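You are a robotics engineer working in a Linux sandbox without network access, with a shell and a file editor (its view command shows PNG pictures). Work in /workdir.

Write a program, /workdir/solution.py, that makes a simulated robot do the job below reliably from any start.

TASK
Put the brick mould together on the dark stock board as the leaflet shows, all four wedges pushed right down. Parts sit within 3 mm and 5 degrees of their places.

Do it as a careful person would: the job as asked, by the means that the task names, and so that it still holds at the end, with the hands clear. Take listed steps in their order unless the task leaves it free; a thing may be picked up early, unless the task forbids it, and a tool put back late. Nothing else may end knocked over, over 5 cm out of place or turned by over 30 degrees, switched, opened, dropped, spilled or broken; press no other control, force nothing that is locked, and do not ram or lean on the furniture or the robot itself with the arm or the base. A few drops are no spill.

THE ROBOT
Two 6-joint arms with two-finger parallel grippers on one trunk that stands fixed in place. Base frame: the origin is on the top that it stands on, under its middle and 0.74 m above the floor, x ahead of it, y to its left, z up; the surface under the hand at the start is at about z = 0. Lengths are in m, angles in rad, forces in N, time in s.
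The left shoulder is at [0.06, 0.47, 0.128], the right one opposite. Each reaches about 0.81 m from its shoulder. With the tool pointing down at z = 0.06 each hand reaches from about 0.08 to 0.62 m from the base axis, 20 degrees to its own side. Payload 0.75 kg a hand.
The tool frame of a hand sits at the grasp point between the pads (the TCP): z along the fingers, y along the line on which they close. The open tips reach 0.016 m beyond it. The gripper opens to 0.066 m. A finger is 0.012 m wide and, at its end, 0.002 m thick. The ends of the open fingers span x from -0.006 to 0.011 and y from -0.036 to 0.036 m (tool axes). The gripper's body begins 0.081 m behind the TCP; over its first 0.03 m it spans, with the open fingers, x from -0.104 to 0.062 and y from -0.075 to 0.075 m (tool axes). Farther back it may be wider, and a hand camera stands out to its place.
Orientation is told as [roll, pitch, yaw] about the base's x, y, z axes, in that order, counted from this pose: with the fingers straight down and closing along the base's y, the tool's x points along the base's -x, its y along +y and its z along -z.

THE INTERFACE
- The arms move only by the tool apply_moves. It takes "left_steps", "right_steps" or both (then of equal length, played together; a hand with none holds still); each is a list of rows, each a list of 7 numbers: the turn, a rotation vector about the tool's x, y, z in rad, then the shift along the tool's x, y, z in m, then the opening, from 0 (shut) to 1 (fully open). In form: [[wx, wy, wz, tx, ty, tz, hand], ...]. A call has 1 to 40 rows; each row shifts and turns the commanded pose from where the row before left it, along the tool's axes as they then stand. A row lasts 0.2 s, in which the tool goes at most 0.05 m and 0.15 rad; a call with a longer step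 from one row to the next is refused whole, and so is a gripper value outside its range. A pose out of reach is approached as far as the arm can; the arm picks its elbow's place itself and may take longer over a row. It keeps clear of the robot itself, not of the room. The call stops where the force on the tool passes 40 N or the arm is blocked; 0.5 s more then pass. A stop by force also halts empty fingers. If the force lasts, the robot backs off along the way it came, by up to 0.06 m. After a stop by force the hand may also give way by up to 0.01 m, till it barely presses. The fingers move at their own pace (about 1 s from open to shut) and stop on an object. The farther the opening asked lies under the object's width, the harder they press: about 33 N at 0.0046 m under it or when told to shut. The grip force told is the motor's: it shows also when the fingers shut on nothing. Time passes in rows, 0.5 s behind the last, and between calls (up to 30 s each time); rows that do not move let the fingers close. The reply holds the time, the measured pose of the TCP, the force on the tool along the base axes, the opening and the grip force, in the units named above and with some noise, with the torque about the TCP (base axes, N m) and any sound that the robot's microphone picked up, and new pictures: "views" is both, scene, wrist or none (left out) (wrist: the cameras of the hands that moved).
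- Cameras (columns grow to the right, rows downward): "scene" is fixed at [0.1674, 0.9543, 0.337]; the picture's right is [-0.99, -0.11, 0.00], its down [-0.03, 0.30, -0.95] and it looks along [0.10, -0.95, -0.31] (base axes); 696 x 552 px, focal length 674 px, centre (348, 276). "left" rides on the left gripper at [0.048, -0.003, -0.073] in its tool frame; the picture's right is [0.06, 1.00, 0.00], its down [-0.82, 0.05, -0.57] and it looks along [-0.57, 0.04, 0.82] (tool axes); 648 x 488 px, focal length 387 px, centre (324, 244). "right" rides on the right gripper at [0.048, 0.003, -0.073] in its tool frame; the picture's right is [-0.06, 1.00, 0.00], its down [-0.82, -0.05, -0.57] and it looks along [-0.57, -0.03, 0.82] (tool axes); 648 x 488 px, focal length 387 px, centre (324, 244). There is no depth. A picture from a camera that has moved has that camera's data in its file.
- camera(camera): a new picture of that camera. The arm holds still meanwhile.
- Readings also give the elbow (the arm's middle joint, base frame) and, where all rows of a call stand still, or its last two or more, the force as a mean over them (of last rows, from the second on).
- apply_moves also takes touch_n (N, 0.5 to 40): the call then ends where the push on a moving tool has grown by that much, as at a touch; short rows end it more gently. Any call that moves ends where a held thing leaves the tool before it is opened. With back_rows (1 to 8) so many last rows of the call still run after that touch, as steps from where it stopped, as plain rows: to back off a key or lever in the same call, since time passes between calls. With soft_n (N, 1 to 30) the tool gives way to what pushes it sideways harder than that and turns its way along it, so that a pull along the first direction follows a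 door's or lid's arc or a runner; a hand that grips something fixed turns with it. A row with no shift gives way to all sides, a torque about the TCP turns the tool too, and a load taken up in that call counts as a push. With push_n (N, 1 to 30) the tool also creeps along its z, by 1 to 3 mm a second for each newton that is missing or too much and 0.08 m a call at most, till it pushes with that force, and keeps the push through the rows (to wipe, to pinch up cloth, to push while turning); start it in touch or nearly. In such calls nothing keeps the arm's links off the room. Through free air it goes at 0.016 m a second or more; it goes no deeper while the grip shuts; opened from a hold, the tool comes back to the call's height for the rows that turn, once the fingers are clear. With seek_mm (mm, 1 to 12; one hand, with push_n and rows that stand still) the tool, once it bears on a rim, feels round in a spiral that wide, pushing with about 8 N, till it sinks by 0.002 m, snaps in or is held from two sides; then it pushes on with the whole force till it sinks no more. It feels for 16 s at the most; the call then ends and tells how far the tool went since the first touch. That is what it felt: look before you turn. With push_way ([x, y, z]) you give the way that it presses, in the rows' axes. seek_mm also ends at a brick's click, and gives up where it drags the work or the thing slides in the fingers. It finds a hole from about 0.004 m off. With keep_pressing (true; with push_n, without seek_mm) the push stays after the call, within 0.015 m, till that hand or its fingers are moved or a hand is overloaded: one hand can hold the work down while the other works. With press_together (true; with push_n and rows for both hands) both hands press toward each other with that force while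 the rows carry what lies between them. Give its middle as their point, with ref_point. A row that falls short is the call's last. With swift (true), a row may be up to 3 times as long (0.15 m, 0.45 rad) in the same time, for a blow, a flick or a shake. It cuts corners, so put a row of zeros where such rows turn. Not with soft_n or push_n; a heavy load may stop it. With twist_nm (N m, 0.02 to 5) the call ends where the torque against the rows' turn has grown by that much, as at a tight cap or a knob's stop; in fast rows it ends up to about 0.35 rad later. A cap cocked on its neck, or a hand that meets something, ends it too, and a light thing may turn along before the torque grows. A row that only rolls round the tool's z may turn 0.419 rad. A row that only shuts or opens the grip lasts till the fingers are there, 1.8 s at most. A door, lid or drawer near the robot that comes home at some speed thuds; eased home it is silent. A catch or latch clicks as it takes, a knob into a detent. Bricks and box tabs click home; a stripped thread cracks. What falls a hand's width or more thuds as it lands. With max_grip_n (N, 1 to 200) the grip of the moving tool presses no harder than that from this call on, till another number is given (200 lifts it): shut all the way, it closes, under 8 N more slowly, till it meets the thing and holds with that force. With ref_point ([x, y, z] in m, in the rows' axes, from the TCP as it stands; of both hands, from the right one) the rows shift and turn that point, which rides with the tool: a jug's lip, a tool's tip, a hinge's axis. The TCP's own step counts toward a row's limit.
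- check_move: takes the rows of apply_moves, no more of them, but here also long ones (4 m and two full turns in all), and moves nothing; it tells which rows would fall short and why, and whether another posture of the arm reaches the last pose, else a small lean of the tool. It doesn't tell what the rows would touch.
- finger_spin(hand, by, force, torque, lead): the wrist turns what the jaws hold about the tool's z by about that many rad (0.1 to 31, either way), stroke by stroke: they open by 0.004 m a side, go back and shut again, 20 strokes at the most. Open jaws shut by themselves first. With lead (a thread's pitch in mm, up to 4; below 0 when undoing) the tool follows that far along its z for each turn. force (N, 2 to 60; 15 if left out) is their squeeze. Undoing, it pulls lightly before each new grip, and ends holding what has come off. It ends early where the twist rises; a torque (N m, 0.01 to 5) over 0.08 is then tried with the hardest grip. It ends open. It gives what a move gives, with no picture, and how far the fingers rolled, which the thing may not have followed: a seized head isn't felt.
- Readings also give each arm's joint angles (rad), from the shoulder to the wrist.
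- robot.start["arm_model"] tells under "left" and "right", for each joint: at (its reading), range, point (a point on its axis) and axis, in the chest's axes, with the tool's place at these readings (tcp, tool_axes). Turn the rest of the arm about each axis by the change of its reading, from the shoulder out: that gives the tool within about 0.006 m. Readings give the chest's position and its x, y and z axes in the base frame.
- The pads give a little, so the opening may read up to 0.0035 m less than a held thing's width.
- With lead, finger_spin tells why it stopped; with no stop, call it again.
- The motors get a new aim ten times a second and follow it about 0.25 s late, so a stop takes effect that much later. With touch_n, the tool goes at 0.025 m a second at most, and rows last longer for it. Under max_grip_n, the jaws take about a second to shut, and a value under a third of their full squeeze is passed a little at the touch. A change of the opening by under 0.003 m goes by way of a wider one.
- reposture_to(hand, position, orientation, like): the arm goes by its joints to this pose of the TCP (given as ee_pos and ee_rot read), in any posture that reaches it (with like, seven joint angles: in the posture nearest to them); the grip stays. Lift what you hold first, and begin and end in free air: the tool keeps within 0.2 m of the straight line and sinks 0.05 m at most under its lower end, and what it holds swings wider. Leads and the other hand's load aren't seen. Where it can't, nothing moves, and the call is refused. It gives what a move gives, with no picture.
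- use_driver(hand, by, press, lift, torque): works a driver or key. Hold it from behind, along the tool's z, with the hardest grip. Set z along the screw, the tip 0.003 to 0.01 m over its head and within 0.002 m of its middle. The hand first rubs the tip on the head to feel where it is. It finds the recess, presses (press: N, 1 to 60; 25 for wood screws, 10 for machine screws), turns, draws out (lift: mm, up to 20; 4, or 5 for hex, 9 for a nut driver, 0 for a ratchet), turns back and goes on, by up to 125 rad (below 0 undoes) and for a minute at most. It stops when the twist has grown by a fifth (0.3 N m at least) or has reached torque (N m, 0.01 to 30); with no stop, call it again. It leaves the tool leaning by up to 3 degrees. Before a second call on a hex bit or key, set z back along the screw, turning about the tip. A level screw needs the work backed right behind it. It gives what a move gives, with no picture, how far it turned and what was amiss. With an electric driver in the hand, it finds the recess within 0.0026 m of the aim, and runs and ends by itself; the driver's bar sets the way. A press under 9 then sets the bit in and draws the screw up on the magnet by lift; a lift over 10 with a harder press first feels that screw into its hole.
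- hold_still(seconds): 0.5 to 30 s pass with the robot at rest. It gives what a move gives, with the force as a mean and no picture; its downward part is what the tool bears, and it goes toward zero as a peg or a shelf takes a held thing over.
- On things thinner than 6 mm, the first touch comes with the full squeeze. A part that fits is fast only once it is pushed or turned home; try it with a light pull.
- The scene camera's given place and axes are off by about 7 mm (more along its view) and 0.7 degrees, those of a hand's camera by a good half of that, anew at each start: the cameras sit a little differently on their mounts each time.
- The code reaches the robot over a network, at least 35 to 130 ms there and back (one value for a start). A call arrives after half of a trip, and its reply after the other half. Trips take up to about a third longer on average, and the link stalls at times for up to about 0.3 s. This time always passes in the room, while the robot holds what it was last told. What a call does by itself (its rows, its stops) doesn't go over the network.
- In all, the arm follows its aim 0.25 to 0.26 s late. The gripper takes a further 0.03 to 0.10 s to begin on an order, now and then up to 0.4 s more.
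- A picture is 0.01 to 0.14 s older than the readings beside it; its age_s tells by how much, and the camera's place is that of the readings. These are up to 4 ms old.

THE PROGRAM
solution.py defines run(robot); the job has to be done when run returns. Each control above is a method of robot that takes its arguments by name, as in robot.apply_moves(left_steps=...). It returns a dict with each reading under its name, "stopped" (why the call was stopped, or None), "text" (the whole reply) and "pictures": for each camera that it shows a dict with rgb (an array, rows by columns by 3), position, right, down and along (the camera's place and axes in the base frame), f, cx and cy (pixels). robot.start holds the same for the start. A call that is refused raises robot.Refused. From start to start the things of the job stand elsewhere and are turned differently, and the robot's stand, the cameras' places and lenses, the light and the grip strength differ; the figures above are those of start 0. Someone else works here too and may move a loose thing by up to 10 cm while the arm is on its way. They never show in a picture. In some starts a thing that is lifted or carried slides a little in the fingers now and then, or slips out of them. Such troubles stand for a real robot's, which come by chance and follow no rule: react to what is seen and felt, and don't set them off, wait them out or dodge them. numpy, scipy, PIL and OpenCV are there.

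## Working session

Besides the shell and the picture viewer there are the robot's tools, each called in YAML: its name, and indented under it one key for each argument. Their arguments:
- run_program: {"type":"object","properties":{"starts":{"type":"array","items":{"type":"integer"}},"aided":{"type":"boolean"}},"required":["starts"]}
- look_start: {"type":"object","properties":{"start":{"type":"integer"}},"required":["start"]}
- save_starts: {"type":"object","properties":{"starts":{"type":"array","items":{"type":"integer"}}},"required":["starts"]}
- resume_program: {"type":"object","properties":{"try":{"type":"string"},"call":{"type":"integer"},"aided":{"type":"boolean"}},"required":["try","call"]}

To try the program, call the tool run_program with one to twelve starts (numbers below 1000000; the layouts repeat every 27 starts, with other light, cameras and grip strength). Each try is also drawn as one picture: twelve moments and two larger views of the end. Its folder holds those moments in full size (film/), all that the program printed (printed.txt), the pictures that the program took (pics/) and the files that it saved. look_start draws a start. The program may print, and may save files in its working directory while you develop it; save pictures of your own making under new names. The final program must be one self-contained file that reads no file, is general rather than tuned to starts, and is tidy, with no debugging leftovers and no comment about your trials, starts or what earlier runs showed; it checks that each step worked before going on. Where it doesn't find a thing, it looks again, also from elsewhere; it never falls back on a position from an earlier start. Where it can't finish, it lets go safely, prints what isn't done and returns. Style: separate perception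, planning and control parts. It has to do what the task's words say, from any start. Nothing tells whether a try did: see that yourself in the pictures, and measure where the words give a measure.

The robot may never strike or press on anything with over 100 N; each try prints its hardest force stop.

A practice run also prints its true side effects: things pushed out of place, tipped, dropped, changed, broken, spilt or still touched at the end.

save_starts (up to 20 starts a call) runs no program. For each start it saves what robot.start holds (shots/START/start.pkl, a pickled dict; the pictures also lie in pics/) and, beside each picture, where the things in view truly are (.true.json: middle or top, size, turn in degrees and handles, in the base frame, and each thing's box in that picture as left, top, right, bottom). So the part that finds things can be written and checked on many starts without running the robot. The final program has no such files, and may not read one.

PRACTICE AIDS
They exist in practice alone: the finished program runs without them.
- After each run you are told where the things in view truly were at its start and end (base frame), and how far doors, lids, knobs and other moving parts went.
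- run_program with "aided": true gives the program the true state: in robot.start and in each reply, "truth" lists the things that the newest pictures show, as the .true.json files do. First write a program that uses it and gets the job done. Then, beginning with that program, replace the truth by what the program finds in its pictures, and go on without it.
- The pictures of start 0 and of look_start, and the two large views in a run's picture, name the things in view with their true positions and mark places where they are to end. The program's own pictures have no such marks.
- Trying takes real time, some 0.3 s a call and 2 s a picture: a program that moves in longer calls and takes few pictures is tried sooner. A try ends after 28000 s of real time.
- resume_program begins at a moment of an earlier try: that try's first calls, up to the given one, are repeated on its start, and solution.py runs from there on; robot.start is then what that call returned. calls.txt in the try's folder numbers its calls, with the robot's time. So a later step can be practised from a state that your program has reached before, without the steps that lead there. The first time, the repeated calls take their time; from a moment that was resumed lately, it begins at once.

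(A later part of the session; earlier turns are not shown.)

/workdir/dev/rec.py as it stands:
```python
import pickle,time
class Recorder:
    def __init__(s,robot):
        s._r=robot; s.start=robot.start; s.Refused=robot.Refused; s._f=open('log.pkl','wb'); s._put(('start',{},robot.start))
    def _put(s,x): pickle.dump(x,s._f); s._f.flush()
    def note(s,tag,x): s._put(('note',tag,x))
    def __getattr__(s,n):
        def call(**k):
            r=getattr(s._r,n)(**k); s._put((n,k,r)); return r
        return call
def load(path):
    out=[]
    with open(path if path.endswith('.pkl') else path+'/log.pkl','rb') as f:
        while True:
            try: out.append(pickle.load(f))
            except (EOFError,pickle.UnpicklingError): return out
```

```bash
cd /workdir; cat src/m3a_calibration.py src/m3b_view.py src/m3d_find.py
```

```text
# ======================================================================================
# Perception: calibration, pictures, fitting solids to edges, finding things
# ======================================================================================


class Calibration:
    """Where a hand and its camera truly are in the posture that the motors report.

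    The values are a shift and a turn of the arm's foot, an offset for each joint and a scale of the
    focal length. The slop is what the newest picture showed of the tool's pose beyond them.
    """

    SPREAD = np.r_[[4 * MM] * 3, [0.012] * 3, [0.03] * 6, 0.003]

    def __init__(self, linkage, mount):
        self.linkage, self.mount = linkage, mount
        self.values = np.zeros(len(self.SPREAD))
        self.slop = np.zeros(6)
        self.colour_cast = np.zeros(2, np.float32)

    def _foot(self, values):
        shoulder = pose(self.linkage.shoulder)
        return nudged(shoulder, values[:6]) @ inverse(shoulder)

    def model(self, q, values):
        return self._foot(values) @ self.linkage.tool(q + values[6:12])

    def slopes(self, q):
        """How the tool moves, in its own axes, with each of the values."""
        tool = self.model(q, self.values)
        return np.array([difference(tool, self.model(q, self.values + change)) / 1e-5
                         for change in np.eye(len(self.values)) * 1e-5]).T

    def tool(self, q):
        return nudged(self.model(q, self.values), self.slop)

    def joints(self, tool):
        bare = inverse(self._foot(self.values)) @ tool @ inverse(nudged(np.eye(4), self.slop))
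        return self.linkage.joints(bare) - self.values[6:12]
CHROMA = np.float32([(-0.23, -0.22), (0.16, -0.45), (-0.07, -0.06), (0.75, -0.3), (-0.48, 0.35), (0.1, -1.35)])
CHROMA_SPREAD = np.float32([(0.07, 0.07), (0.11, 0.17), (0.06, 0.07), (0.2, 0.2), (0.18, 0.17), (0.14, 0.33)])


def chroma(rgb):
    logs = np.log(np.asarray(rgb, np.float32) + 6)
    return logs[..., ::2] - logs[..., 1:2]


def colour_shares(chromas):
    """How likely each pixel is to show each of the colours TABLE to YELLOW."""
    misses = [((chromas[..., 0] - mean[0]) / spread[0]) ** 2 + ((chromas[..., 1] - mean[1]) / spread[1]) ** 2
              for mean, spread in zip(CHROMA, CHROMA_SPREAD)]
    odds = np.exp(0.5 * (np.min(misses, axis=0) - misses))
    return odds / odds.sum(0)


def colour_cast(pictures):
    """A camera's tint, told from the green of the table, which fills most of these pictures."""
    chromas = np.vstack([chroma(cv2.blur(picture["rgb"], (5, 5))[::6, ::6]).reshape(-1, 2)
                         for picture in pictures])
    green = CHROMA[TABLE]
    for radius in (0.2, 0.12, 0.08, 0.08):
        green = chromas[np.linalg.norm(chromas - green, axis=1) < radius].mean(0)
    return green - CHROMA[TABLE]


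def across(image, pixels, normals, offsets):
    """The image along a short line across each edge, smoothed along the edge."""
    grid = (pixels[:, None] + offsets[:, None] * normals[:, None]).astype(np.float32)
    along = (normals[:, None, ::-1] * (1, -1)).astype(np.float32)
    return sum(cv2.remap(image, grid + step * along, None, cv2.INTER_LINEAR,
                         borderMode=cv2.BORDER_REPLICATE) for step in (-1.5, -0.5, 0.5, 1.5)) / 4


def peak_offsets(slopes, best, offsets):
    """Where each row of slopes peaks near its best column, to a fraction of a column."""
    a, b, c = (slopes[np.arange(len(best)), best + k] for k in (-1, 0, 1))
    part = np.clip(0.5 * (a - c) / np.minimum(a - 2 * b + c, -1e-6), -0.5, 0.5)
    return offsets[best] + part * (offsets[1] - offsets[0])


def levers(frame, points, gradients):
    """How a measure with these gradients at these points changes as the frame is nudged."""
    local = gradients @ frame[:3, :3]
    return np.hstack([local, np.cross(moved(inverse(frame), points), local)])


def robust_step(slopes, misses, weights, scales, known, spread):
    """The step that best cancels the misses, discounting wild ones and keeping known + step small."""
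    step, prior = np.zeros(len(known)), spread ** -2.0
    for _ in range(5):
        weighted = slopes.T * (weights / (1 + ((misses - slopes @ step) / scales) ** 2) ** 2)
        step = np.linalg.solve(weighted @ slopes + np.diag(prior), weighted @ misses - prior * known)
    return step


class Pinhole:
    def __init__(self, picture, frame):
        self.frame, self.focal = frame, picture["f"]
        self.centre = np.array([picture["cx"], picture["cy"]]) - 0.5

    def project(self, points):
        local = (points - self.frame[:3, 3]) @ self.frame[:3, :3]
        return local[:, :2] / np.maximum(local[:, 2:], 1e-3) * self.focal + self.centre, local[:, 2]

    def rays(self, pixels):
        return np.c_[(pixels - self.centre) / self.focal, np.ones(len(pixels))] @ self.frame[:3, :3].T

    def normals(self, points, ways):
        """Each edge's normal in the picture, and how little it is foreshortened."""
        pixels, depth = self.project(points)
        along = self.project(points + ways * MM)[0] - pixels
        length = np.linalg.norm(along, axis=1) + 1e-9
        return along[:, ::-1] * (-1, 1) / length[:, None], length * depth / (self.focal * MM)

    def gradients(self, points, normals):
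        """By how many pixels each point's picture moves along its normal as the point moves."""
        pixels, depth = self.project(points)
        local = np.c_[normals * self.focal, -(normals * (pixels - self.centre)).sum(1)]
        return local / depth[:, None] @ self.frame[:3, :3].T


def find_mount(pictures, gap, nominal):
    """The camera's true pose on its gripper, from the fingers' outline in the pictures' mean."""
    grey = np.mean([picture["rgb"].mean(2) for picture in pictures], axis=0).astype(np.float32)
    points, ways = [], []
    for first, last, shares in FINGER_OUTLINE:
        for sign, (a, b) in zip((1, -1), on_fingers([first, last], gap)):
            points += [a + share * (b - a) for share in shares]
            ways += [sign * (b - a) / np.linalg.norm(b - a)] * len(shares)
    points, ways, step = np.array(points), np.array(ways), np.zeros(6)
    for reach in (40, 30, 20, 12, 8, 4, 3, 2):
        camera = Pinhole(pictures[0], nudged(nominal, step))
        pixels, normals = camera.project(points)[0], camera.normals(points, ways)[0]
        offsets = np.arange(-reach - 3, reach + 3.1, 0.5)
        lines = across(grey, pixels, normals, offsets)
        rise = np.roll(lines, -2, 1) - np.roll(lines, 2, 1)
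        best = 5 + (rise * (np.roll(lines, 4, 1) < 85))[:, 5:-5].argmax(1)
        seen = (rise[np.arange(len(best)), best] > 12) & (pixels > 4).all(1) & (
            pixels < np.array(grey.shape[::-1]) - 5).all(1)
        scale = max(0.7, reach / 3)
        step += robust_step(-levers(camera.frame, points, camera.gradients(points, normals)),
                            peak_offsets(rise, best, offsets), seen / scale ** 2, scale, step,
                            np.array([3 * MM, 3 * MM, 5 * MM, 0.004, 0.004, 0.004]))
    return nudged(nominal, step)


Shot = collections.namedtuple("Shot", "calibration picture q gap other_arm")


class View(Pinhole):
    """A hand camera's picture, placed by the posture in which it was taken."""

    def __init__(self, shot):
        super().__init__(shot.picture, shot.calibration.mount)
        self.calibration, self.q, self.slop = shot.calibration, shot.q, shot.calibration.slop.copy()
        self.nominal_focal = self.focal
        self.rgb = shot.picture["rgb"].astype(np.float32)
        self.hidden = np.zeros(self.rgb.shape[:2], np.uint8)
        self.hidden[[0, 1, -2, -1]] = self.hidden[:, [0, 1, -2, -1]] = 1
        self.hidden[int(0.91 * len(self.hidden)):] = 1
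        self.hide(finger_hulls(shot.gap) + on_fingers(FINGER_CARRIAGE, shot.gap), 9)
        self.place()
        self.hide(shot.other_arm, 3)

    def place(self):
        values = self.calibration.values
        self.tool = nudged(self.calibration.model(self.q, values), self.slop)
        self.frame = self.tool @ self.calibration.mount
        self.focal = self.nominal_focal * (1 + values[-1])

    def outline(self, points):
        """The convex outline of the points in the picture; empty if they are behind the camera."""
        pixels, depth = self.project(points)
        pixels = np.clip(pixels[depth > 0.002], -2e4, 2e4).astype(np.int32)
        return cv2.convexHull(pixels) if len(pixels) >= 3 else ()

    def hide(self, hulls, rim):
        for outline in filter(len, map(self.outline, hulls)):
            cv2.fillConvexPoly(self.hidden, outline, 1)
            cv2.polylines(self.hidden, [outline], True, 1, rim)

    def shows(self, pixels):
        height, width = self.hidden.shape
        return self.hidden[np.clip(pixels[..., 1] + 0.5, 0, height - 1).astype(int),
                           np.clip(pixels[..., 0] + 0.5, 0, width - 1).astype(int)] == 0

    def colours(self, rgb):
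        return colour_shares(chroma(rgb) - self.calibration.colour_cast)

    def colour_maps(self):
        """Each colour's share in each pixel, at half size."""
        return self.colours(cv2.resize(self.rgb, None, fx=0.5, fy=0.5, interpolation=cv2.INTER_AREA))

    def cast(self, things, pixels):
        """What each pixel should show: depth, (thing, solid, face), colour and surface normal."""
        rays, eye = self.rays(pixels), self.frame[:3, 3]
        depth = eye[2] / np.maximum(-rays[:, 2], 1e-3) + MM
        owners, colours = np.full((len(rays), 3), -1), np.full(len(rays), TABLE)
        normals = np.tile(UP, (len(rays), 1))
        for index, thing in enumerate(things):
            axes = thing.pose[:3, :3]
            far, solid, face = thing.shape.cast((eye - thing.pose[:3, 3]) @ axes, rays @ axes)
            met = np.nonzero(far < depth)[0]
            depth[met], colours[met] = far[met], thing.shape.colours[solid[met]]
            owners[met] = np.c_[np.full(len(met), index), solid[met], face[met]]
            normals[met] = thing.shape.planes[solid[met], face[met], :3] @ axes.T
        return depth, owners, colours, normals


class Edges:
    """Points on the edges of the wanted things that a view should show among all the things."""

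    def __init__(self, view, things, wanted):
        points, ways, steps, owners = (np.concatenate(part) for part in zip(
            *[self._facing(view, thing, things.index(thing)) for thing in wanted]))
        pixels, depth = view.project(points)
        normals, length = view.normals(points, ways)
        flanks = np.vstack([pixels - 1.3 * normals, pixels + 1.3 * normals])
        far, met, colours, facing = (part.reshape(2, len(points), *part.shape[1:])
                                     for part in view.cast(things, flanks))
        own = (met[..., :2] == owners[:, :2]).all(2) & (met[..., 2:] == owners[:, 2:]).any(2)
        spots = view.frame[:3, 3] + view.rays(flanks).reshape(2, -1, 3) * far[..., None]
        joined = np.abs(((spots - points) * facing).sum(2)) < 0.1 * MM
        seamless = joined.all(0) & ((facing[0] * facing[1]).sum(1) > 0.9) & (colours[0] == colours[1])
        keep = (own.any(0) & (joined | (far > depth - 0.1 * MM)).all(0) & ~seamless
                & (colours != VAGUE).all(0) & (length > 0.25))
        self.view, self.points, self.pixels = view, points[keep], pixels[keep]
        self.normals, self.depth, self.colours = normals[keep], depth[keep], colours[:, keep]
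        self.thing = owners[keep, 0]
        self.lengths = np.clip((length * steps * view.focal / depth)[keep] / 4, 0.3, 3)

    @staticmethod
    def _facing(view, thing, index):
        shape = thing.shape
        points = moved(thing.pose, shape.edge_points)
        pixels, depth = view.project(points)
        eye = moved(inverse(thing.pose), view.frame[:3, 3])
        faces = shape.planes[shape.edge_owners[:, :1], shape.edge_owners[:, 1:]]
        keep = (depth > 0.02) & view.shows(pixels) & (faces @ np.r_[eye, 1] > 0).any(1)
        return (points[keep], shape.edge_ways[keep] @ thing.pose[:3, :3].T, shape.edge_steps[keep],
                np.c_[np.full(keep.sum(), index), shape.edge_owners[keep]])

    def search(self, reach):
        """How far along its normal each edge lies in the picture, and how sure that is."""
        if not len(self.points):
            return np.zeros((2, 0))
        fine = 2 if reach <= 4 else 1
        flank = int(2.5 * fine)
        offsets = np.arange(-reach * fine - flank, reach * fine + flank + 1) / fine
        lines = across(self.view.rgb, self.pixels, self.normals, offsets)
        change = np.roll(lines, -fine, 1) - np.roll(lines, fine, 1)
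        tint = change - change.mean(2, keepdims=True)
        slopes = np.sqrt((change ** 2 + 6 * tint ** 2).sum(2) / (lines.mean(2) + 20))
        shown = self.view.shows(self.pixels[:, None] + offsets[:, None] * self.normals[:, None])
        rows, shares = np.arange(len(lines)), self.view.colours(lines) + 0.03
        shares[GREY] += 0.5 * shares[TABLE]  # steel mirrors the green room
        before, after = (shares[colour, rows] * shown for colour in self.colours)
        middle = slice(flank, -flank)
        peaks = ((slopes >= np.roll(slopes, 1, 1)) & (slopes > np.roll(slopes, -1, 1)))[:, middle]
        scores = (peaks * np.minimum(slopes[:, middle], 4) * before[:, :-2 * flank] * after[:, 2 * flank:]
                  * np.exp(-0.5 * (offsets[middle] / reach) ** 2))
        sure = np.clip((scores.max(1) - 0.5) / 1.5, 0, 1)
        return peak_offsets(slopes, scores.argmax(1) + flank, offsets), sure

    def trust(self, reach):
        """The wider the search, the sooner are creases, and then wooden outlines, mistaken."""
        crease = self.colours[0] == self.colours[1]
        common = self.colours.max(0) <= WOOD
        return (self.lengths * np.where(crease, 0.5 if reach <= 4 else 0.1, 1)
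                * np.where(common & (reach > 12), 0.1, 1))
CELL = 5 * MM


class Template:
    """Points that show a resting thing's colours from above, and points beside it that do not."""

    def __init__(self, kind, rest, swing, stride=1):
        self.kind, self.rest = kind, rest
        shape, corners = SHAPES[kind], moved(rest, SHAPES[kind].corners)
        reach = np.linalg.norm(corners[:, :2], axis=1).max()
        self.yaws = np.linspace(-swing, swing, int(2 * swing * reach / (1.2 * CELL * stride)) + 1)
        ticks = np.arange(-reach - 4 * CELL * stride, reach + 4 * CELL * stride, CELL * stride)
        spots = np.array([(x, y, 0) for x in ticks - ticks.mean() for y in ticks - ticks.mean()])
        eye = UP * 50
        depth, solid, _ = shape.cast(moved(inverse(rest), eye), (spots - eye) @ rest[:3, :3])
        on = np.isfinite(depth)
        tops = eye + (spots[on] - eye) * depth[on, None]
        colours = np.minimum(shape.colours[solid[on]], YELLOW)
        under = shape.solid_distances(moved(inverse(rest), tops - 13 * MM * UP))
        solid_under = under.min(1) < 0
        self.points = np.vstack([tops - MM * UP, tops[solid_under] - 13 * MM * UP])
        self.colours = np.r_[colours, np.minimum(shape.colours[under.argmin(1)[solid_under]], YELLOW)]
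        gaps, nearest = cKDTree(tops[:, :2]).query(spots[:, :2])
        ring = (gaps > 1.9 * CELL * stride) & (gaps < 3.1 * CELL * stride)
        self.ring = np.c_[spots[ring, :2], tops[nearest[ring], 2] - MM]
        self.ring_colours = colours[nearest[ring]]
        self.core = np.linalg.norm(self.points[:, :2], axis=1) < 1.7 * CELL * stride


class Evidence:
    """For each colour and each cell of a box on the table, how well the views agree on it."""

    def __init__(self, views, low, high, cell=CELL):
        self.low, self.cell, self.values = np.array([*low, 0]), cell, None
        self.size = np.ceil((np.array(high) - self.low) / cell).astype(int) + 1
        points = self.low + np.indices(self.size).reshape(3, -1).T * cell
        self.sightings = {}
        for view in views:
            pixels, depth = view.project(points)
            seen = (depth > 0.04) & view.shows(pixels)
            column, row = ((pixels + 0.5) / 2 * seen[:, None]).astype(np.int32).T
            weights = seen * (0.5 / np.maximum(depth, 0.5)) ** 3
            self.sightings[view] = (row * view.colour_maps.shape[2] + column, weights.astype(np.float32)[:, None])

    def weigh(self, things):
        """Works out the values, leaving aside the colours that these known things account for."""
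        total, count = np.float32(0.3 * np.log(0.1)), np.float32(0.3)
        for view, (pixels, weights) in self.sightings.items():
            shares = view.colour_maps.copy()
            for thing in things:
                outline = view.outline(thing.corners)
                for colour in set(thing.shape.colours) - {VAGUE} if len(outline) else ():
                    cv2.fillConvexPoly(shares[colour], outline // 2, 0)
            logs = np.log(0.04 + 0.71 * shares + 0.25 * (1 - shares[TABLE])).reshape(6, -1).T.copy()
            total, count = total + logs.take(pixels, axis=0) * weights, count + weights
        self.values = np.exp(total / count)
        return self

    def _mean(self, places, points, colours, yaw):
        sample = slice(None, None, len(points) // 150 | 1)
        steps = (points[sample] @ rotation((0, 0, yaw)).T / self.cell).round().astype(int)
        steps[:, 2] = steps[:, 2].clip(0, self.size[2] - 1)
        strides = np.array([self.size[1] * self.size[2], self.size[2], 1]) * 6
        indices = (places @ strides[:2])[:, None] + steps @ strides + colours[sample]
        return self.values.take(indices, mode="clip").mean(1)

    def candidates(self, template, count):
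        """The likeliest poses of a template, each with its score."""
        everywhere = np.indices(self.size[:2]).reshape(2, -1).T
        core = self._mean(everywhere, template.points[template.core], template.colours[template.core], 0)
        places = everywhere[np.argsort(-core)[:1500]]
        scores = np.array([self._mean(places, template.points, template.colours, yaw)
                           - self._mean(places, template.ring, template.ring_colours, yaw)
                           for yaw in template.yaws])
        best, spots, found = scores.max(0), self.low[:2] + places * self.cell, []
        while len(found) < count and best.max() > 0.15:
            k = best.argmax()
            yaw = template.yaws[scores[:, k].argmax()]
            found.append((best[k], flat_pose(*spots[k], 0, yaw) @ template.rest))
            best[np.linalg.norm(spots - spots[k], axis=1) < 0.025] = 0
        return found


UPRIGHT = np.eye(4)
LYING_WEDGE = pose((-0.05, 0, 2.8 * MM), rotation((0, np.pi / 2 - 0.168, 0)))
RESTS = {kind: [UPRIGHT] + [LYING_WEDGE] * (kind == "wedge") for kind in SHAPES}


@functools.cache
def templates(kind):
    if kind in ("board", "leaflet"):
        return [Template(kind, UPRIGHT, 0.35 * (kind == "leaflet"), stride=2)]
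    if kind == "wedge":
        return [Template(kind, UPRIGHT, 0), Template(kind, LYING_WEDGE, np.pi)]
    return [Template(kind, UPRIGHT, np.pi / 2)]


def best_views(views, thing, count):
    """The views that show the most of a thing, the near ones counting for more."""
    def merit(view):
        pixels, depth = view.project(thing.outline)
        return (view.shows(pixels) & (depth > 0.02)).mean() / max(depth.mean(), 0.05)
    return sorted((view for view in views if merit(view) > 0.3), key=merit, reverse=True)[:count]


def settle(views, things, kind, frame):
    """A thing fitted to the pictures from a rough pose, and how well they bear it out."""
    turns = {"side": (0, np.pi), "wedge": (0, np.pi / 4) if tilt_of(frame) < 1 else (0,)}
    results = []
    for turn in turns.get(kind, (0,)):
        thing = Thing(kind, nudged(frame, (0, 0, 0, 0, 0, turn)))
        seeing = best_views(views, thing, 6)
        if seeing:
            fit(seeing, things + [thing], [Unknown(thing, leeway(thing, things))],
                (20, 12, 6, 3) if kind == "leaflet" else (8, 5, 3))
            results.append((support(seeing, things + [thing], thing)[0], thing))
    return max(results, key=lambda result: result[0], default=(0, None))


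def overlaps(thing, things):
    inner = thing.outline + 0.25 * (thing.centre - thing.outline)
    return any((other.shape.solid_distances(moved(inverse(other.pose), inner)).min(1) < 0).mean() > 0.3
               or other.kind == thing.kind and np.linalg.norm(other.centre - thing.centre) < 0.015
               for other in things if (thing.kind, other.kind) != ("wedge", "holder"))


def nearest_rest(thing):
    """The way of resting on the table that is most like the thing's present pose."""
    turned = [rest @ flat_pose(0, 0, 0, k * np.pi / 2) for rest in RESTS[thing.kind]
              for k in range(4 if tilt_of(rest) > 1 else 1)]
    return max(turned, key=lambda rest: rest[2, :3] @ thing.pose[2, :3])


def leeway(thing, things):
    """How a resting thing's pose may be off. Wedges and yokes may lean on their neighbours."""
    leaning = thing.kind in ("wedge", "yoke") and any(
        other.distance(thing.outline) < 3 * MM for other in things if other is not thing)
    askew = np.abs(nearest_rest(thing)[2] - thing.pose[2]) > (0.02, 0.02, 0.02, 2 * MM)
    return TUMBLED if leaning or askew.any() else STANDING


def find(views, evidence, things, kind, count, least):
    """Up to so many more things of a kind that the pictures bear out by at least this share."""
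    evidence.weigh(things)
    options = [option for template in templates(kind) for option in evidence.candidates(template, count + 3)]
    found = []
    for _, frame in sorted(options, key=lambda option: -option[0]):
        if len(found) < count and not overlaps(Thing(kind, frame), things + found):
            share, thing = settle(views, things + found, kind, frame)
            if share < 0.6: print(f"   cand {kind} {share:.2f} {frame[:3, 3].round(3)}")  #DEV
            if share > least and not overlaps(thing, things + found):
                found.append(thing)
    return found
```

```bash
cd /workdir; cat src/m5_control.py src/m2a_linkage.py src/m2b_hand.py; cat dev/devhooks.py
```

```text
# ======================================================================================
# Control: following paths with soft joints, gripping, taking pictures
# ======================================================================================


class Setback(Exception):
    """A step went wrong in a way that calls for a fresh look."""


class Mishap(Setback):
    """A setback after which anything may lie anywhere."""


def read_tool(reply, hand):
    return tool_pose(reply[f"{hand}_ee_pos"], *reply[f"{hand}_ee_rot"])


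def read_mount(reply, hand):
    """The camera's nominal pose on the gripper."""
    picture = reply["pictures"][hand]
    axes = np.array([picture["right"], picture["down"], picture["along"]]).T
    camera = pose(picture["position"], Rotation.from_matrix(axes).as_matrix())
    return inverse(read_tool(reply, hand)) @ camera


class Arm:
    """One arm's state, and the lead by which its commands make up for sag and friction."""

    FRICTION = np.array([2.3, 3, 1.5, 2, 2.8, 3.2]) * 1e-3

    def __init__(self, hand, start):
        self.hand, self.partner = hand, None
        self.linkage = Linkage(start["arm_model"][hand], np.array(start["chest position"]))
        self.calibration = Calibration(self.linkage, read_mount(start, hand))
        self.aim = read_tool(start, hand)
        self.q = self.linkage.joints(self.aim)
        self.gap, self.opening = start[f"{hand}_finger_gap"], FULL_GAP
        self.way, self.bias = np.array([0.0, 1, 1, 0, 0, 0]), np.zeros(6)
        self.held, self.grip, self.failed_grips = None, None, []

    @property
    def tool(self):
        return self.calibration.tool(self.q)

    @property
    def body(self):
        return Thing("hand", self.tool, hand_shape(FULL_GAP / MM))

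    @property
    def load(self):
        return self.held and (self.held.shape, self.grip)

    def own_side(self, q):
        """A posture given for the left arm, mirrored if this is the right one."""
        return np.array(q) * (1 if self.hand == "left" else np.array([-1, 1, 1, -1, 1, -1]))

    def hulls(self):
        """Sets of points whose convex hulls cover the arm."""
        _, elbow, wrist = self.linkage.chain(self.q)
        block = box(1, 1, (-1, 1)) * 0.045
        return ([moved(self.tool, points) for points in finger_hulls(self.gap) + [c * MM for c in BODY_HULLS]]
                + [np.vstack([elbow + block, joint + block]) for joint in (wrist, self.linkage.shoulder)])

    def lead(self, q):
        upper, fore = np.sin(q[1]), np.sin(q[1] + q[2])
        sag = np.array([0, 0.018 * upper + 0.0125 * fore, 0.008 * fore, 0, 0, 0])
        return self.bias - sag + (self.FRICTION + 0.75 * np.abs(sag)) * self.way

    def row(self, q=None):
        """The row that takes the arm to a posture, or holds it still."""
        step = np.zeros(6)
        if q is not None:
            step = difference(self.aim, self.linkage.tool(q + self.lead(q)))
            excess = max(1, np.linalg.norm(step[:3]) / 0.049, np.linalg.norm(step[3:]) / 0.148)
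            step = (step / excess).round(4)
            self.aim = nudged(self.aim, step)
        return [*step[3:].tolist(), *step[:3].tolist(), round(min(1.0, self.opening / FULL_GAP), 4)]

    def rows(self, path):
        """The rows that take the arm through these postures; None stands for a still row."""
        rows, last = [], self.q.copy()
        for q in path:
            if q is not None:
                moving = np.abs(q - last) > 8e-4
                self.way[moving], last[moving] = np.sign(q - last)[moving], q[moving]
            rows.append(self.row(q))
        return rows

    def trembling_rows(self, q):
        """Rows that leave each joint in the middle of its band of friction, by a dying tremor."""
        rows = []
        for swing in np.r_[0, np.repeat(np.linspace(1.9, 0.4, 10) * (-1) ** np.arange(10), 2), 0]:
            self.way = swing * np.array([1.0, 1, -1, 1, 1, 1])
            rows.append(self.row(q))
        return rows

    def note(self, reply):
        self.q = self.linkage.joints(read_tool(reply, self.hand))
        self.gap = reply[f"{self.hand}_finger_gap"]
        if self.held:
            self.held.pose = self.tool @ self.grip

    def learn(self, gain):
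        """Takes into the lead what the arm, at rest in free air, trails its command by."""
        miss = self.linkage.joints(self.aim) - self.q - self.lead(self.q)
        self.bias = np.clip(self.bias + gain * miss, -0.05, 0.05)


class Rig:
    """Both arms, and the calls that move them."""

    def __init__(self, robot):
        self.robot = robot
        self.arms = left, right = [Arm(hand, robot.start) for hand in HANDS]
        left.partner, right.partner = right, left

    def send(self, rows, **options):
        try:
            reply = self.robot.apply_moves(**{f"{arm.hand}_steps": rows[arm] for arm in rows}, **options)
        except self.robot.Refused as refusal:
            for arm in rows:
                arm.aim = arm.linkage.tool(arm.q + arm.lead(arm.q))
            raise Setback(f"a move was refused: {refusal}") from refusal
        for arm in self.arms:
            arm.note(reply)
            if arm in rows and reply["stopped"]:
                arm.aim, arm.bias = read_tool(reply, arm.hand), np.zeros(6)
        if reply["stopped"]:
            raise Mishap(reply["stopped"])
        return reply

    def follow(self, paths, look=False, free=True):
        """Moves each arm through its postures; free tells that nothing is to be touched."""
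        length = max(map(len, paths.values())) + look
        for first in range(0, length, 40):
            last = min(first + 40, length)
            rows = {arm: arm.rows((path + [None] * length)[first:last]) for arm, path in paths.items()}
            reply = self.send(rows, views="wrist" if look and last == length else "none")
        for arm in paths if free else ():
            arm.learn(0.6)
        return reply

    @staticmethod
    def shot(arm, reply):
        return Shot(arm.calibration, reply["pictures"][arm.hand], arm.q, arm.gap, arm.partner.hulls())

    def look(self, arm):
        return View(self.shot(arm, self.follow({arm: []}, look=True, free=False)))

    def line(self, arm, tool, stride, free=True):
        """Moves the tool straight to a pose."""
        start = arm.tool
        step = difference(start, tool)
        count = max(3, int(max(np.linalg.norm(step[:3]), np.linalg.norm(step[3:]) / 3.3) / stride) + 1)
        path = [arm.calibration.joints(blend(start, tool, (k + 1) / count)) for k in range(count)]
        if min(map(arm.linkage.slack, path)) < -0.06:
            raise Setback("a pose is out of reach")
        self.follow({arm: path}, free=free)

    def steer(self, arm, tool, key, stride=4 * MM, free=True):
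        """Like line, but leaves a tiny turn undone and brings the key point home by a shift alone."""
        if np.linalg.norm(difference(arm.tool, tool)[3:]) < 0.005:
            tool = shifted(arm.tool, moved(tool, key) - moved(arm.tool, key))
        self.line(arm, tool, stride, free)

    def settle(self, arm, tool):
        """Brings the tool to a pose close by, as exactly as the joints allow."""
        self.send({arm: arm.trembling_rows(arm.calibration.joints(tool))})
        arm.learn(0.75)

    def set_fingers(self, arm, opening):
        arm.opening = opening
        self.follow({arm: [None] * 3}, free=False)
class Linkage:
    """One arm's joints: waist, shoulder, elbow, forearm roll, wrist bend, tool roll.

    The limits keep the elbow well bent, as a nearly straight arm follows its commands badly.
    """

    LOW = np.array([-2.9, -1.5, 0.38, -1.6, 0.3, -3.0])
    HIGH = np.array([2.9, 1.36, 2.6, 1.6, 2.17, 3.0])

    def __init__(self, model, chest):
        points = np.array(model["point"]) + chest
        self.shoulder = points[1]
        self.upper = np.linalg.norm(points[3] - points[1])
        self.fore = np.linalg.norm(points[5] - points[3])
        self.hand = np.linalg.norm(np.array(model["tcp"]) + chest - points[5])

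    def chain(self, q):
        """The tool's pose, the elbow's place and the wrist's place."""
        arm = rotation((0, 0, q[0])) @ rotation((0, q[1], 0))
        elbow = self.shoulder + arm[:, 2] * self.upper
        arm = arm @ rotation((0, q[2], 0))
        wrist = elbow + arm[:, 2] * self.fore
        axes = arm @ rotation((0, 0, q[3])) @ rotation((0, q[4], 0)) @ rotation((0, 0, q[5]))
        return pose(wrist + axes[:, 2] * self.hand, axes), elbow, wrist

    def tool(self, q):
        return self.chain(q)[0]

    def joints(self, tool):
        """The elbow-up posture for a tool pose; a stretched arm where that is out of reach."""
        span = tool[:3, 3] - tool[:3, 2] * self.hand - self.shoulder
        cosine = (span @ span - self.upper ** 2 - self.fore ** 2) / (2 * self.upper * self.fore)
        elbow = np.arccos(np.clip(cosine, -1, 1))
        waist = np.arctan2(span[1], span[0])
        shoulder = (np.arctan2(np.hypot(span[0], span[1]), span[2])
                    - np.arctan2(self.fore * np.sin(elbow), self.upper + self.fore * np.cos(elbow)))
        rest = rotation((0, -shoulder - elbow, 0)) @ rotation((0, 0, -waist)) @ tool[:3, :3]
        return np.array([waist, shoulder, elbow, np.arctan2(rest[1, 2], rest[0, 2]),
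                         np.arccos(np.clip(rest[2, 2], -1, 1)), np.arctan2(rest[2, 1], -rest[2, 0])])

    def slack(self, q):
        """How far the posture is from the nearest joint limit; below zero it is beyond one."""
        outwards = self.upper * np.sin(q[1]) + self.fore * np.sin(q[1] + q[2])
        return min((q - self.LOW).min(), (self.HIGH - q).min(), 5 * (outwards - 0.11))

    def bones(self, q):
        """Points along the upper arm and the forearm."""
        _, elbow, wrist = self.chain(q)
        return np.vstack([np.linspace(self.shoulder, elbow, 7)[2:], np.linspace(elbow, wrist, 7)[1:]])


FULL_GAP = 66 * MM
PAD = np.array([2.9, 0, 12.5]) * MM

# One finger in the tool's axes, in millimetres, with y counted outwards from its pad.
FINGER_TIP = [(-2.0, 0, 16.4), (7.74, 0.12, 16.7), (7.6, 1.73, 17.4)]
FINGER_OUTLINE = [(FINGER_TIP[0], (-22.55, 5.76, -40), np.linspace(0.04, 0.98, 30)),
                  (FINGER_TIP[1], FINGER_TIP[0], np.linspace(0.15, 0.85, 8)),
                  ((14.24, 15.55, -15), FINGER_TIP[2], np.linspace(0.25, 0.96, 20)),
                  (FINGER_TIP[2], FINGER_TIP[1], np.array([0.4, 0.6]))]
FINGER_HULLS = [[*FINGER_TIP, (18.3, 24.1, -35), (-33.5, 8.8, -70), (0, 45, -60)],
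                [(21.5, 5, -39.5), (21.5, 26, -38.5), (15, 38, -41), (-33.5, 8.8, -70), (0, 45, -60)]]
FINGER_CARRIAGE = [(28, 19, -38.5), (28, 80, -38.5), (-33, 19, -70), (-33, 80, -70)]
BODY_HULLS = [loft((-81, (-104, 62), 75), (-111, (-130, 65), 75), (-200, (-130, 65), 75)),
              box((30, 75), 25, (-100, -60))]


def on_fingers(corners, gap):
    """Points of one finger, in the tool's axes on each of the two."""
    points = np.array(corners) * MM + (0, gap / 2, 0)
    return [points, points * (1, -1, 1)]


def finger_hulls(gap):
    return [points for corners in FINGER_HULLS for points in on_fingers(corners, gap)]


@functools.cache
def hand_shape(gap_mm):
    return Shape([(corners, VAGUE) for corners in
                  [points / MM for points in finger_hulls(gap_mm * MM)] + BODY_HULLS])
import numpy as np,cv2,pickle,os,time as _t
from rec import Recorder
np.set_printoptions(precision=3,suppress=True,linewidth=200)
G=None; last={}; N=[0,0]; OUT='.'; DRAW=True
def g():
    if G is not None: return G
    import sol; return vars(sol)
class Spy(Recorder):
    def __getattr__(s,n):
        f=Recorder.__getattr__(s,n)
        def call(**k):
            r=f(**k); N[0]+=1; last.update({a:b for a,b in r.items() if a!='pictures'})
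            if r.get('stopped'): print('   STOP',N[0],r['stopped'])
            return r
        return call
class Replay:
    class Refused(Exception): pass
    def __init__(s,log): s.log=[x for x in log if x[0]!='note']; s.start=s.log[0][2]; s.i=0
    def __getattr__(s,n):
        def call(**k):
            s.i+=1
            if s.i>=len(s.log): raise SystemExit('log ends')
            r=s.log[s.i][2]; N[0]+=1; last.update({a:b for a,b in r.items() if a!='pictures'})
            if r.get('stopped'): print('   STOP',N[0],r['stopped'])
            return r
        return call
def wrap(robot):
    N[:]=0,0; last.clear()
    return robot if isinstance(robot,Replay) else Spy(robot)
def time(): return f"{last.get('t',0):.0f} call {N[0]} cpu {_t.process_time():.0f}"
def force(arm): return np.array(last[arm.hand+'_ft_force'])
def draw(v,things,sc=1,wanted=None):
    im=np.clip(v.rgb[:,:,::-1]*np.where(v.hidden[...,None],.6,1),0,255).astype(np.uint8)
    im=cv2.resize(im,None,fx=sc,fy=sc,interpolation=cv2.INTER_CUBIC if sc>1 else cv2.INTER_AREA).copy()
    if things:
        e=g()['Edges'](v,things,wanted or things); off,w=e.search(3)
        for u,o,ww in zip(e.pixels,off,w):
            cv2.circle(im,tuple(((u+.5)*sc*4-2).round().astype(int)),3,(0,255,0) if ww>.1 and abs(o)<1.2 else (0,255,255) if ww>.1 else (255,0,255),-1,cv2.LINE_AA,2)
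    return im
def surveyed(job,views):
    S=g(); sc=job.scene
    print('survey',time(),{k:sc.missing(k) for k in S['STOCK'] if sc.missing(k)},'leaflet',[t.pose[:2,3] for t in sc.leaflets],'board',sc.board.pose[:2,3])
    print('  ',' '.join(f"{t.kind}({t.centre[0]:.3f},{t.centre[1]:.3f},{t.centre[2]:.3f})" for t in sc.loose))
    if DRAW:
        ims=[draw(v,sc.things,.6) for v in views]; ims+=[ims[0]*0]*(-len(ims)%4)
        cv2.imwrite(f'{OUT}/v{N[0]:03d}_survey.jpg',np.vstack([np.hstack(ims[i:i+4]) for i in range(0,len(ims),4)]))
def saw(job,tag,arm,view,thing,before):
    S=g(); d=S['difference'](before,thing.pose)*1e3; share=S['support']([view],job.scene.things,thing)[0]
    print(f"   {tag} #{N[0]} {share:.2f} moved {d.round(1)} slop {(view.slop*1e3).round(1)}"+(f" grip {(S['difference'](S['inverse'](arm.grip)@S['pose'](S['PAD']),S['inverse'](thing.pose)@view.tool@S['pose'](S['PAD']))*1e3).round(1)}" if tag=='held' else ''))
    if DRAW:
        im=draw(view,job.scene.things); cv2.putText(im,f'{N[0]} {tag} {thing.kind} {share:.2f}',(5,478),0,.7,(255,255,255),2); cv2.imwrite(f'{OUT}/v{N[0]:03d}_{tag}.jpg',im)
def planned(p):
    S=g(); print(f"{p.thing.kind} {p.arm.hand} from {p.thing.centre.round(3)} to {p.place or p.goal[:3,3]} lean {np.degrees(np.pi-S['tilt_of'](p.grip)):.0f} cost {p.cost:.1f} t {time()}")
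def make(name): return object.__new__(g()[name])
def maketuple(name,vals): return g()[name](*vals)
def shape(key): return g()['SHAPES'][key]
def nothing(): return None
class P(pickle.Pickler):
    def reducer_override(s,o):
        S=g(); c=type(o); n=c.__name__
        if isinstance(o,(Spy,Replay)): return nothing,()
        if n=='Shape': return shape,([k for k,v in S['SHAPES'].items() if v is o][0],)
        if S.get(n) is c and n not in ('Rotation',):
            if isinstance(o,tuple): return maketuple,(n,tuple(o))
            return make,(n,),o.__dict__
        return NotImplemented
def checkpoint(job):
    with open(f'{OUT}/ck{N[0]:03d}.pkl','wb') as f: P(f).dump((N[0],job))
def restore(path,robot=None):
    n,job=pickle.load(open(path,'rb')); N[0]=n; job.rig.robot=robot; return job
def run(robot):
    robot=wrap(robot); S=g()
    if robot.start.get('t',0)>1 and os.path.exists('/workdir/dev/resume.py'):
        ns=dict(S,robot=robot,restore=lambda p:restore('/workdir/runs/'+p,robot),print=print); exec(open('/workdir/dev/resume.py').read(),ns)
    else: S['Job'](robot).run()
    print('end',time())
import builtins
LOUD=False
def dprint(*a):
    s=' '.join(map(str,a))
    if LOUD: builtins.print(s); return
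    with open(f'{OUT}/dev.txt','a') as f: f.write(s+'\n')
    if s.startswith(('Not done','Done','Setback')): builtins.print(s,f'[{N[0]}]')
print=dprint
```

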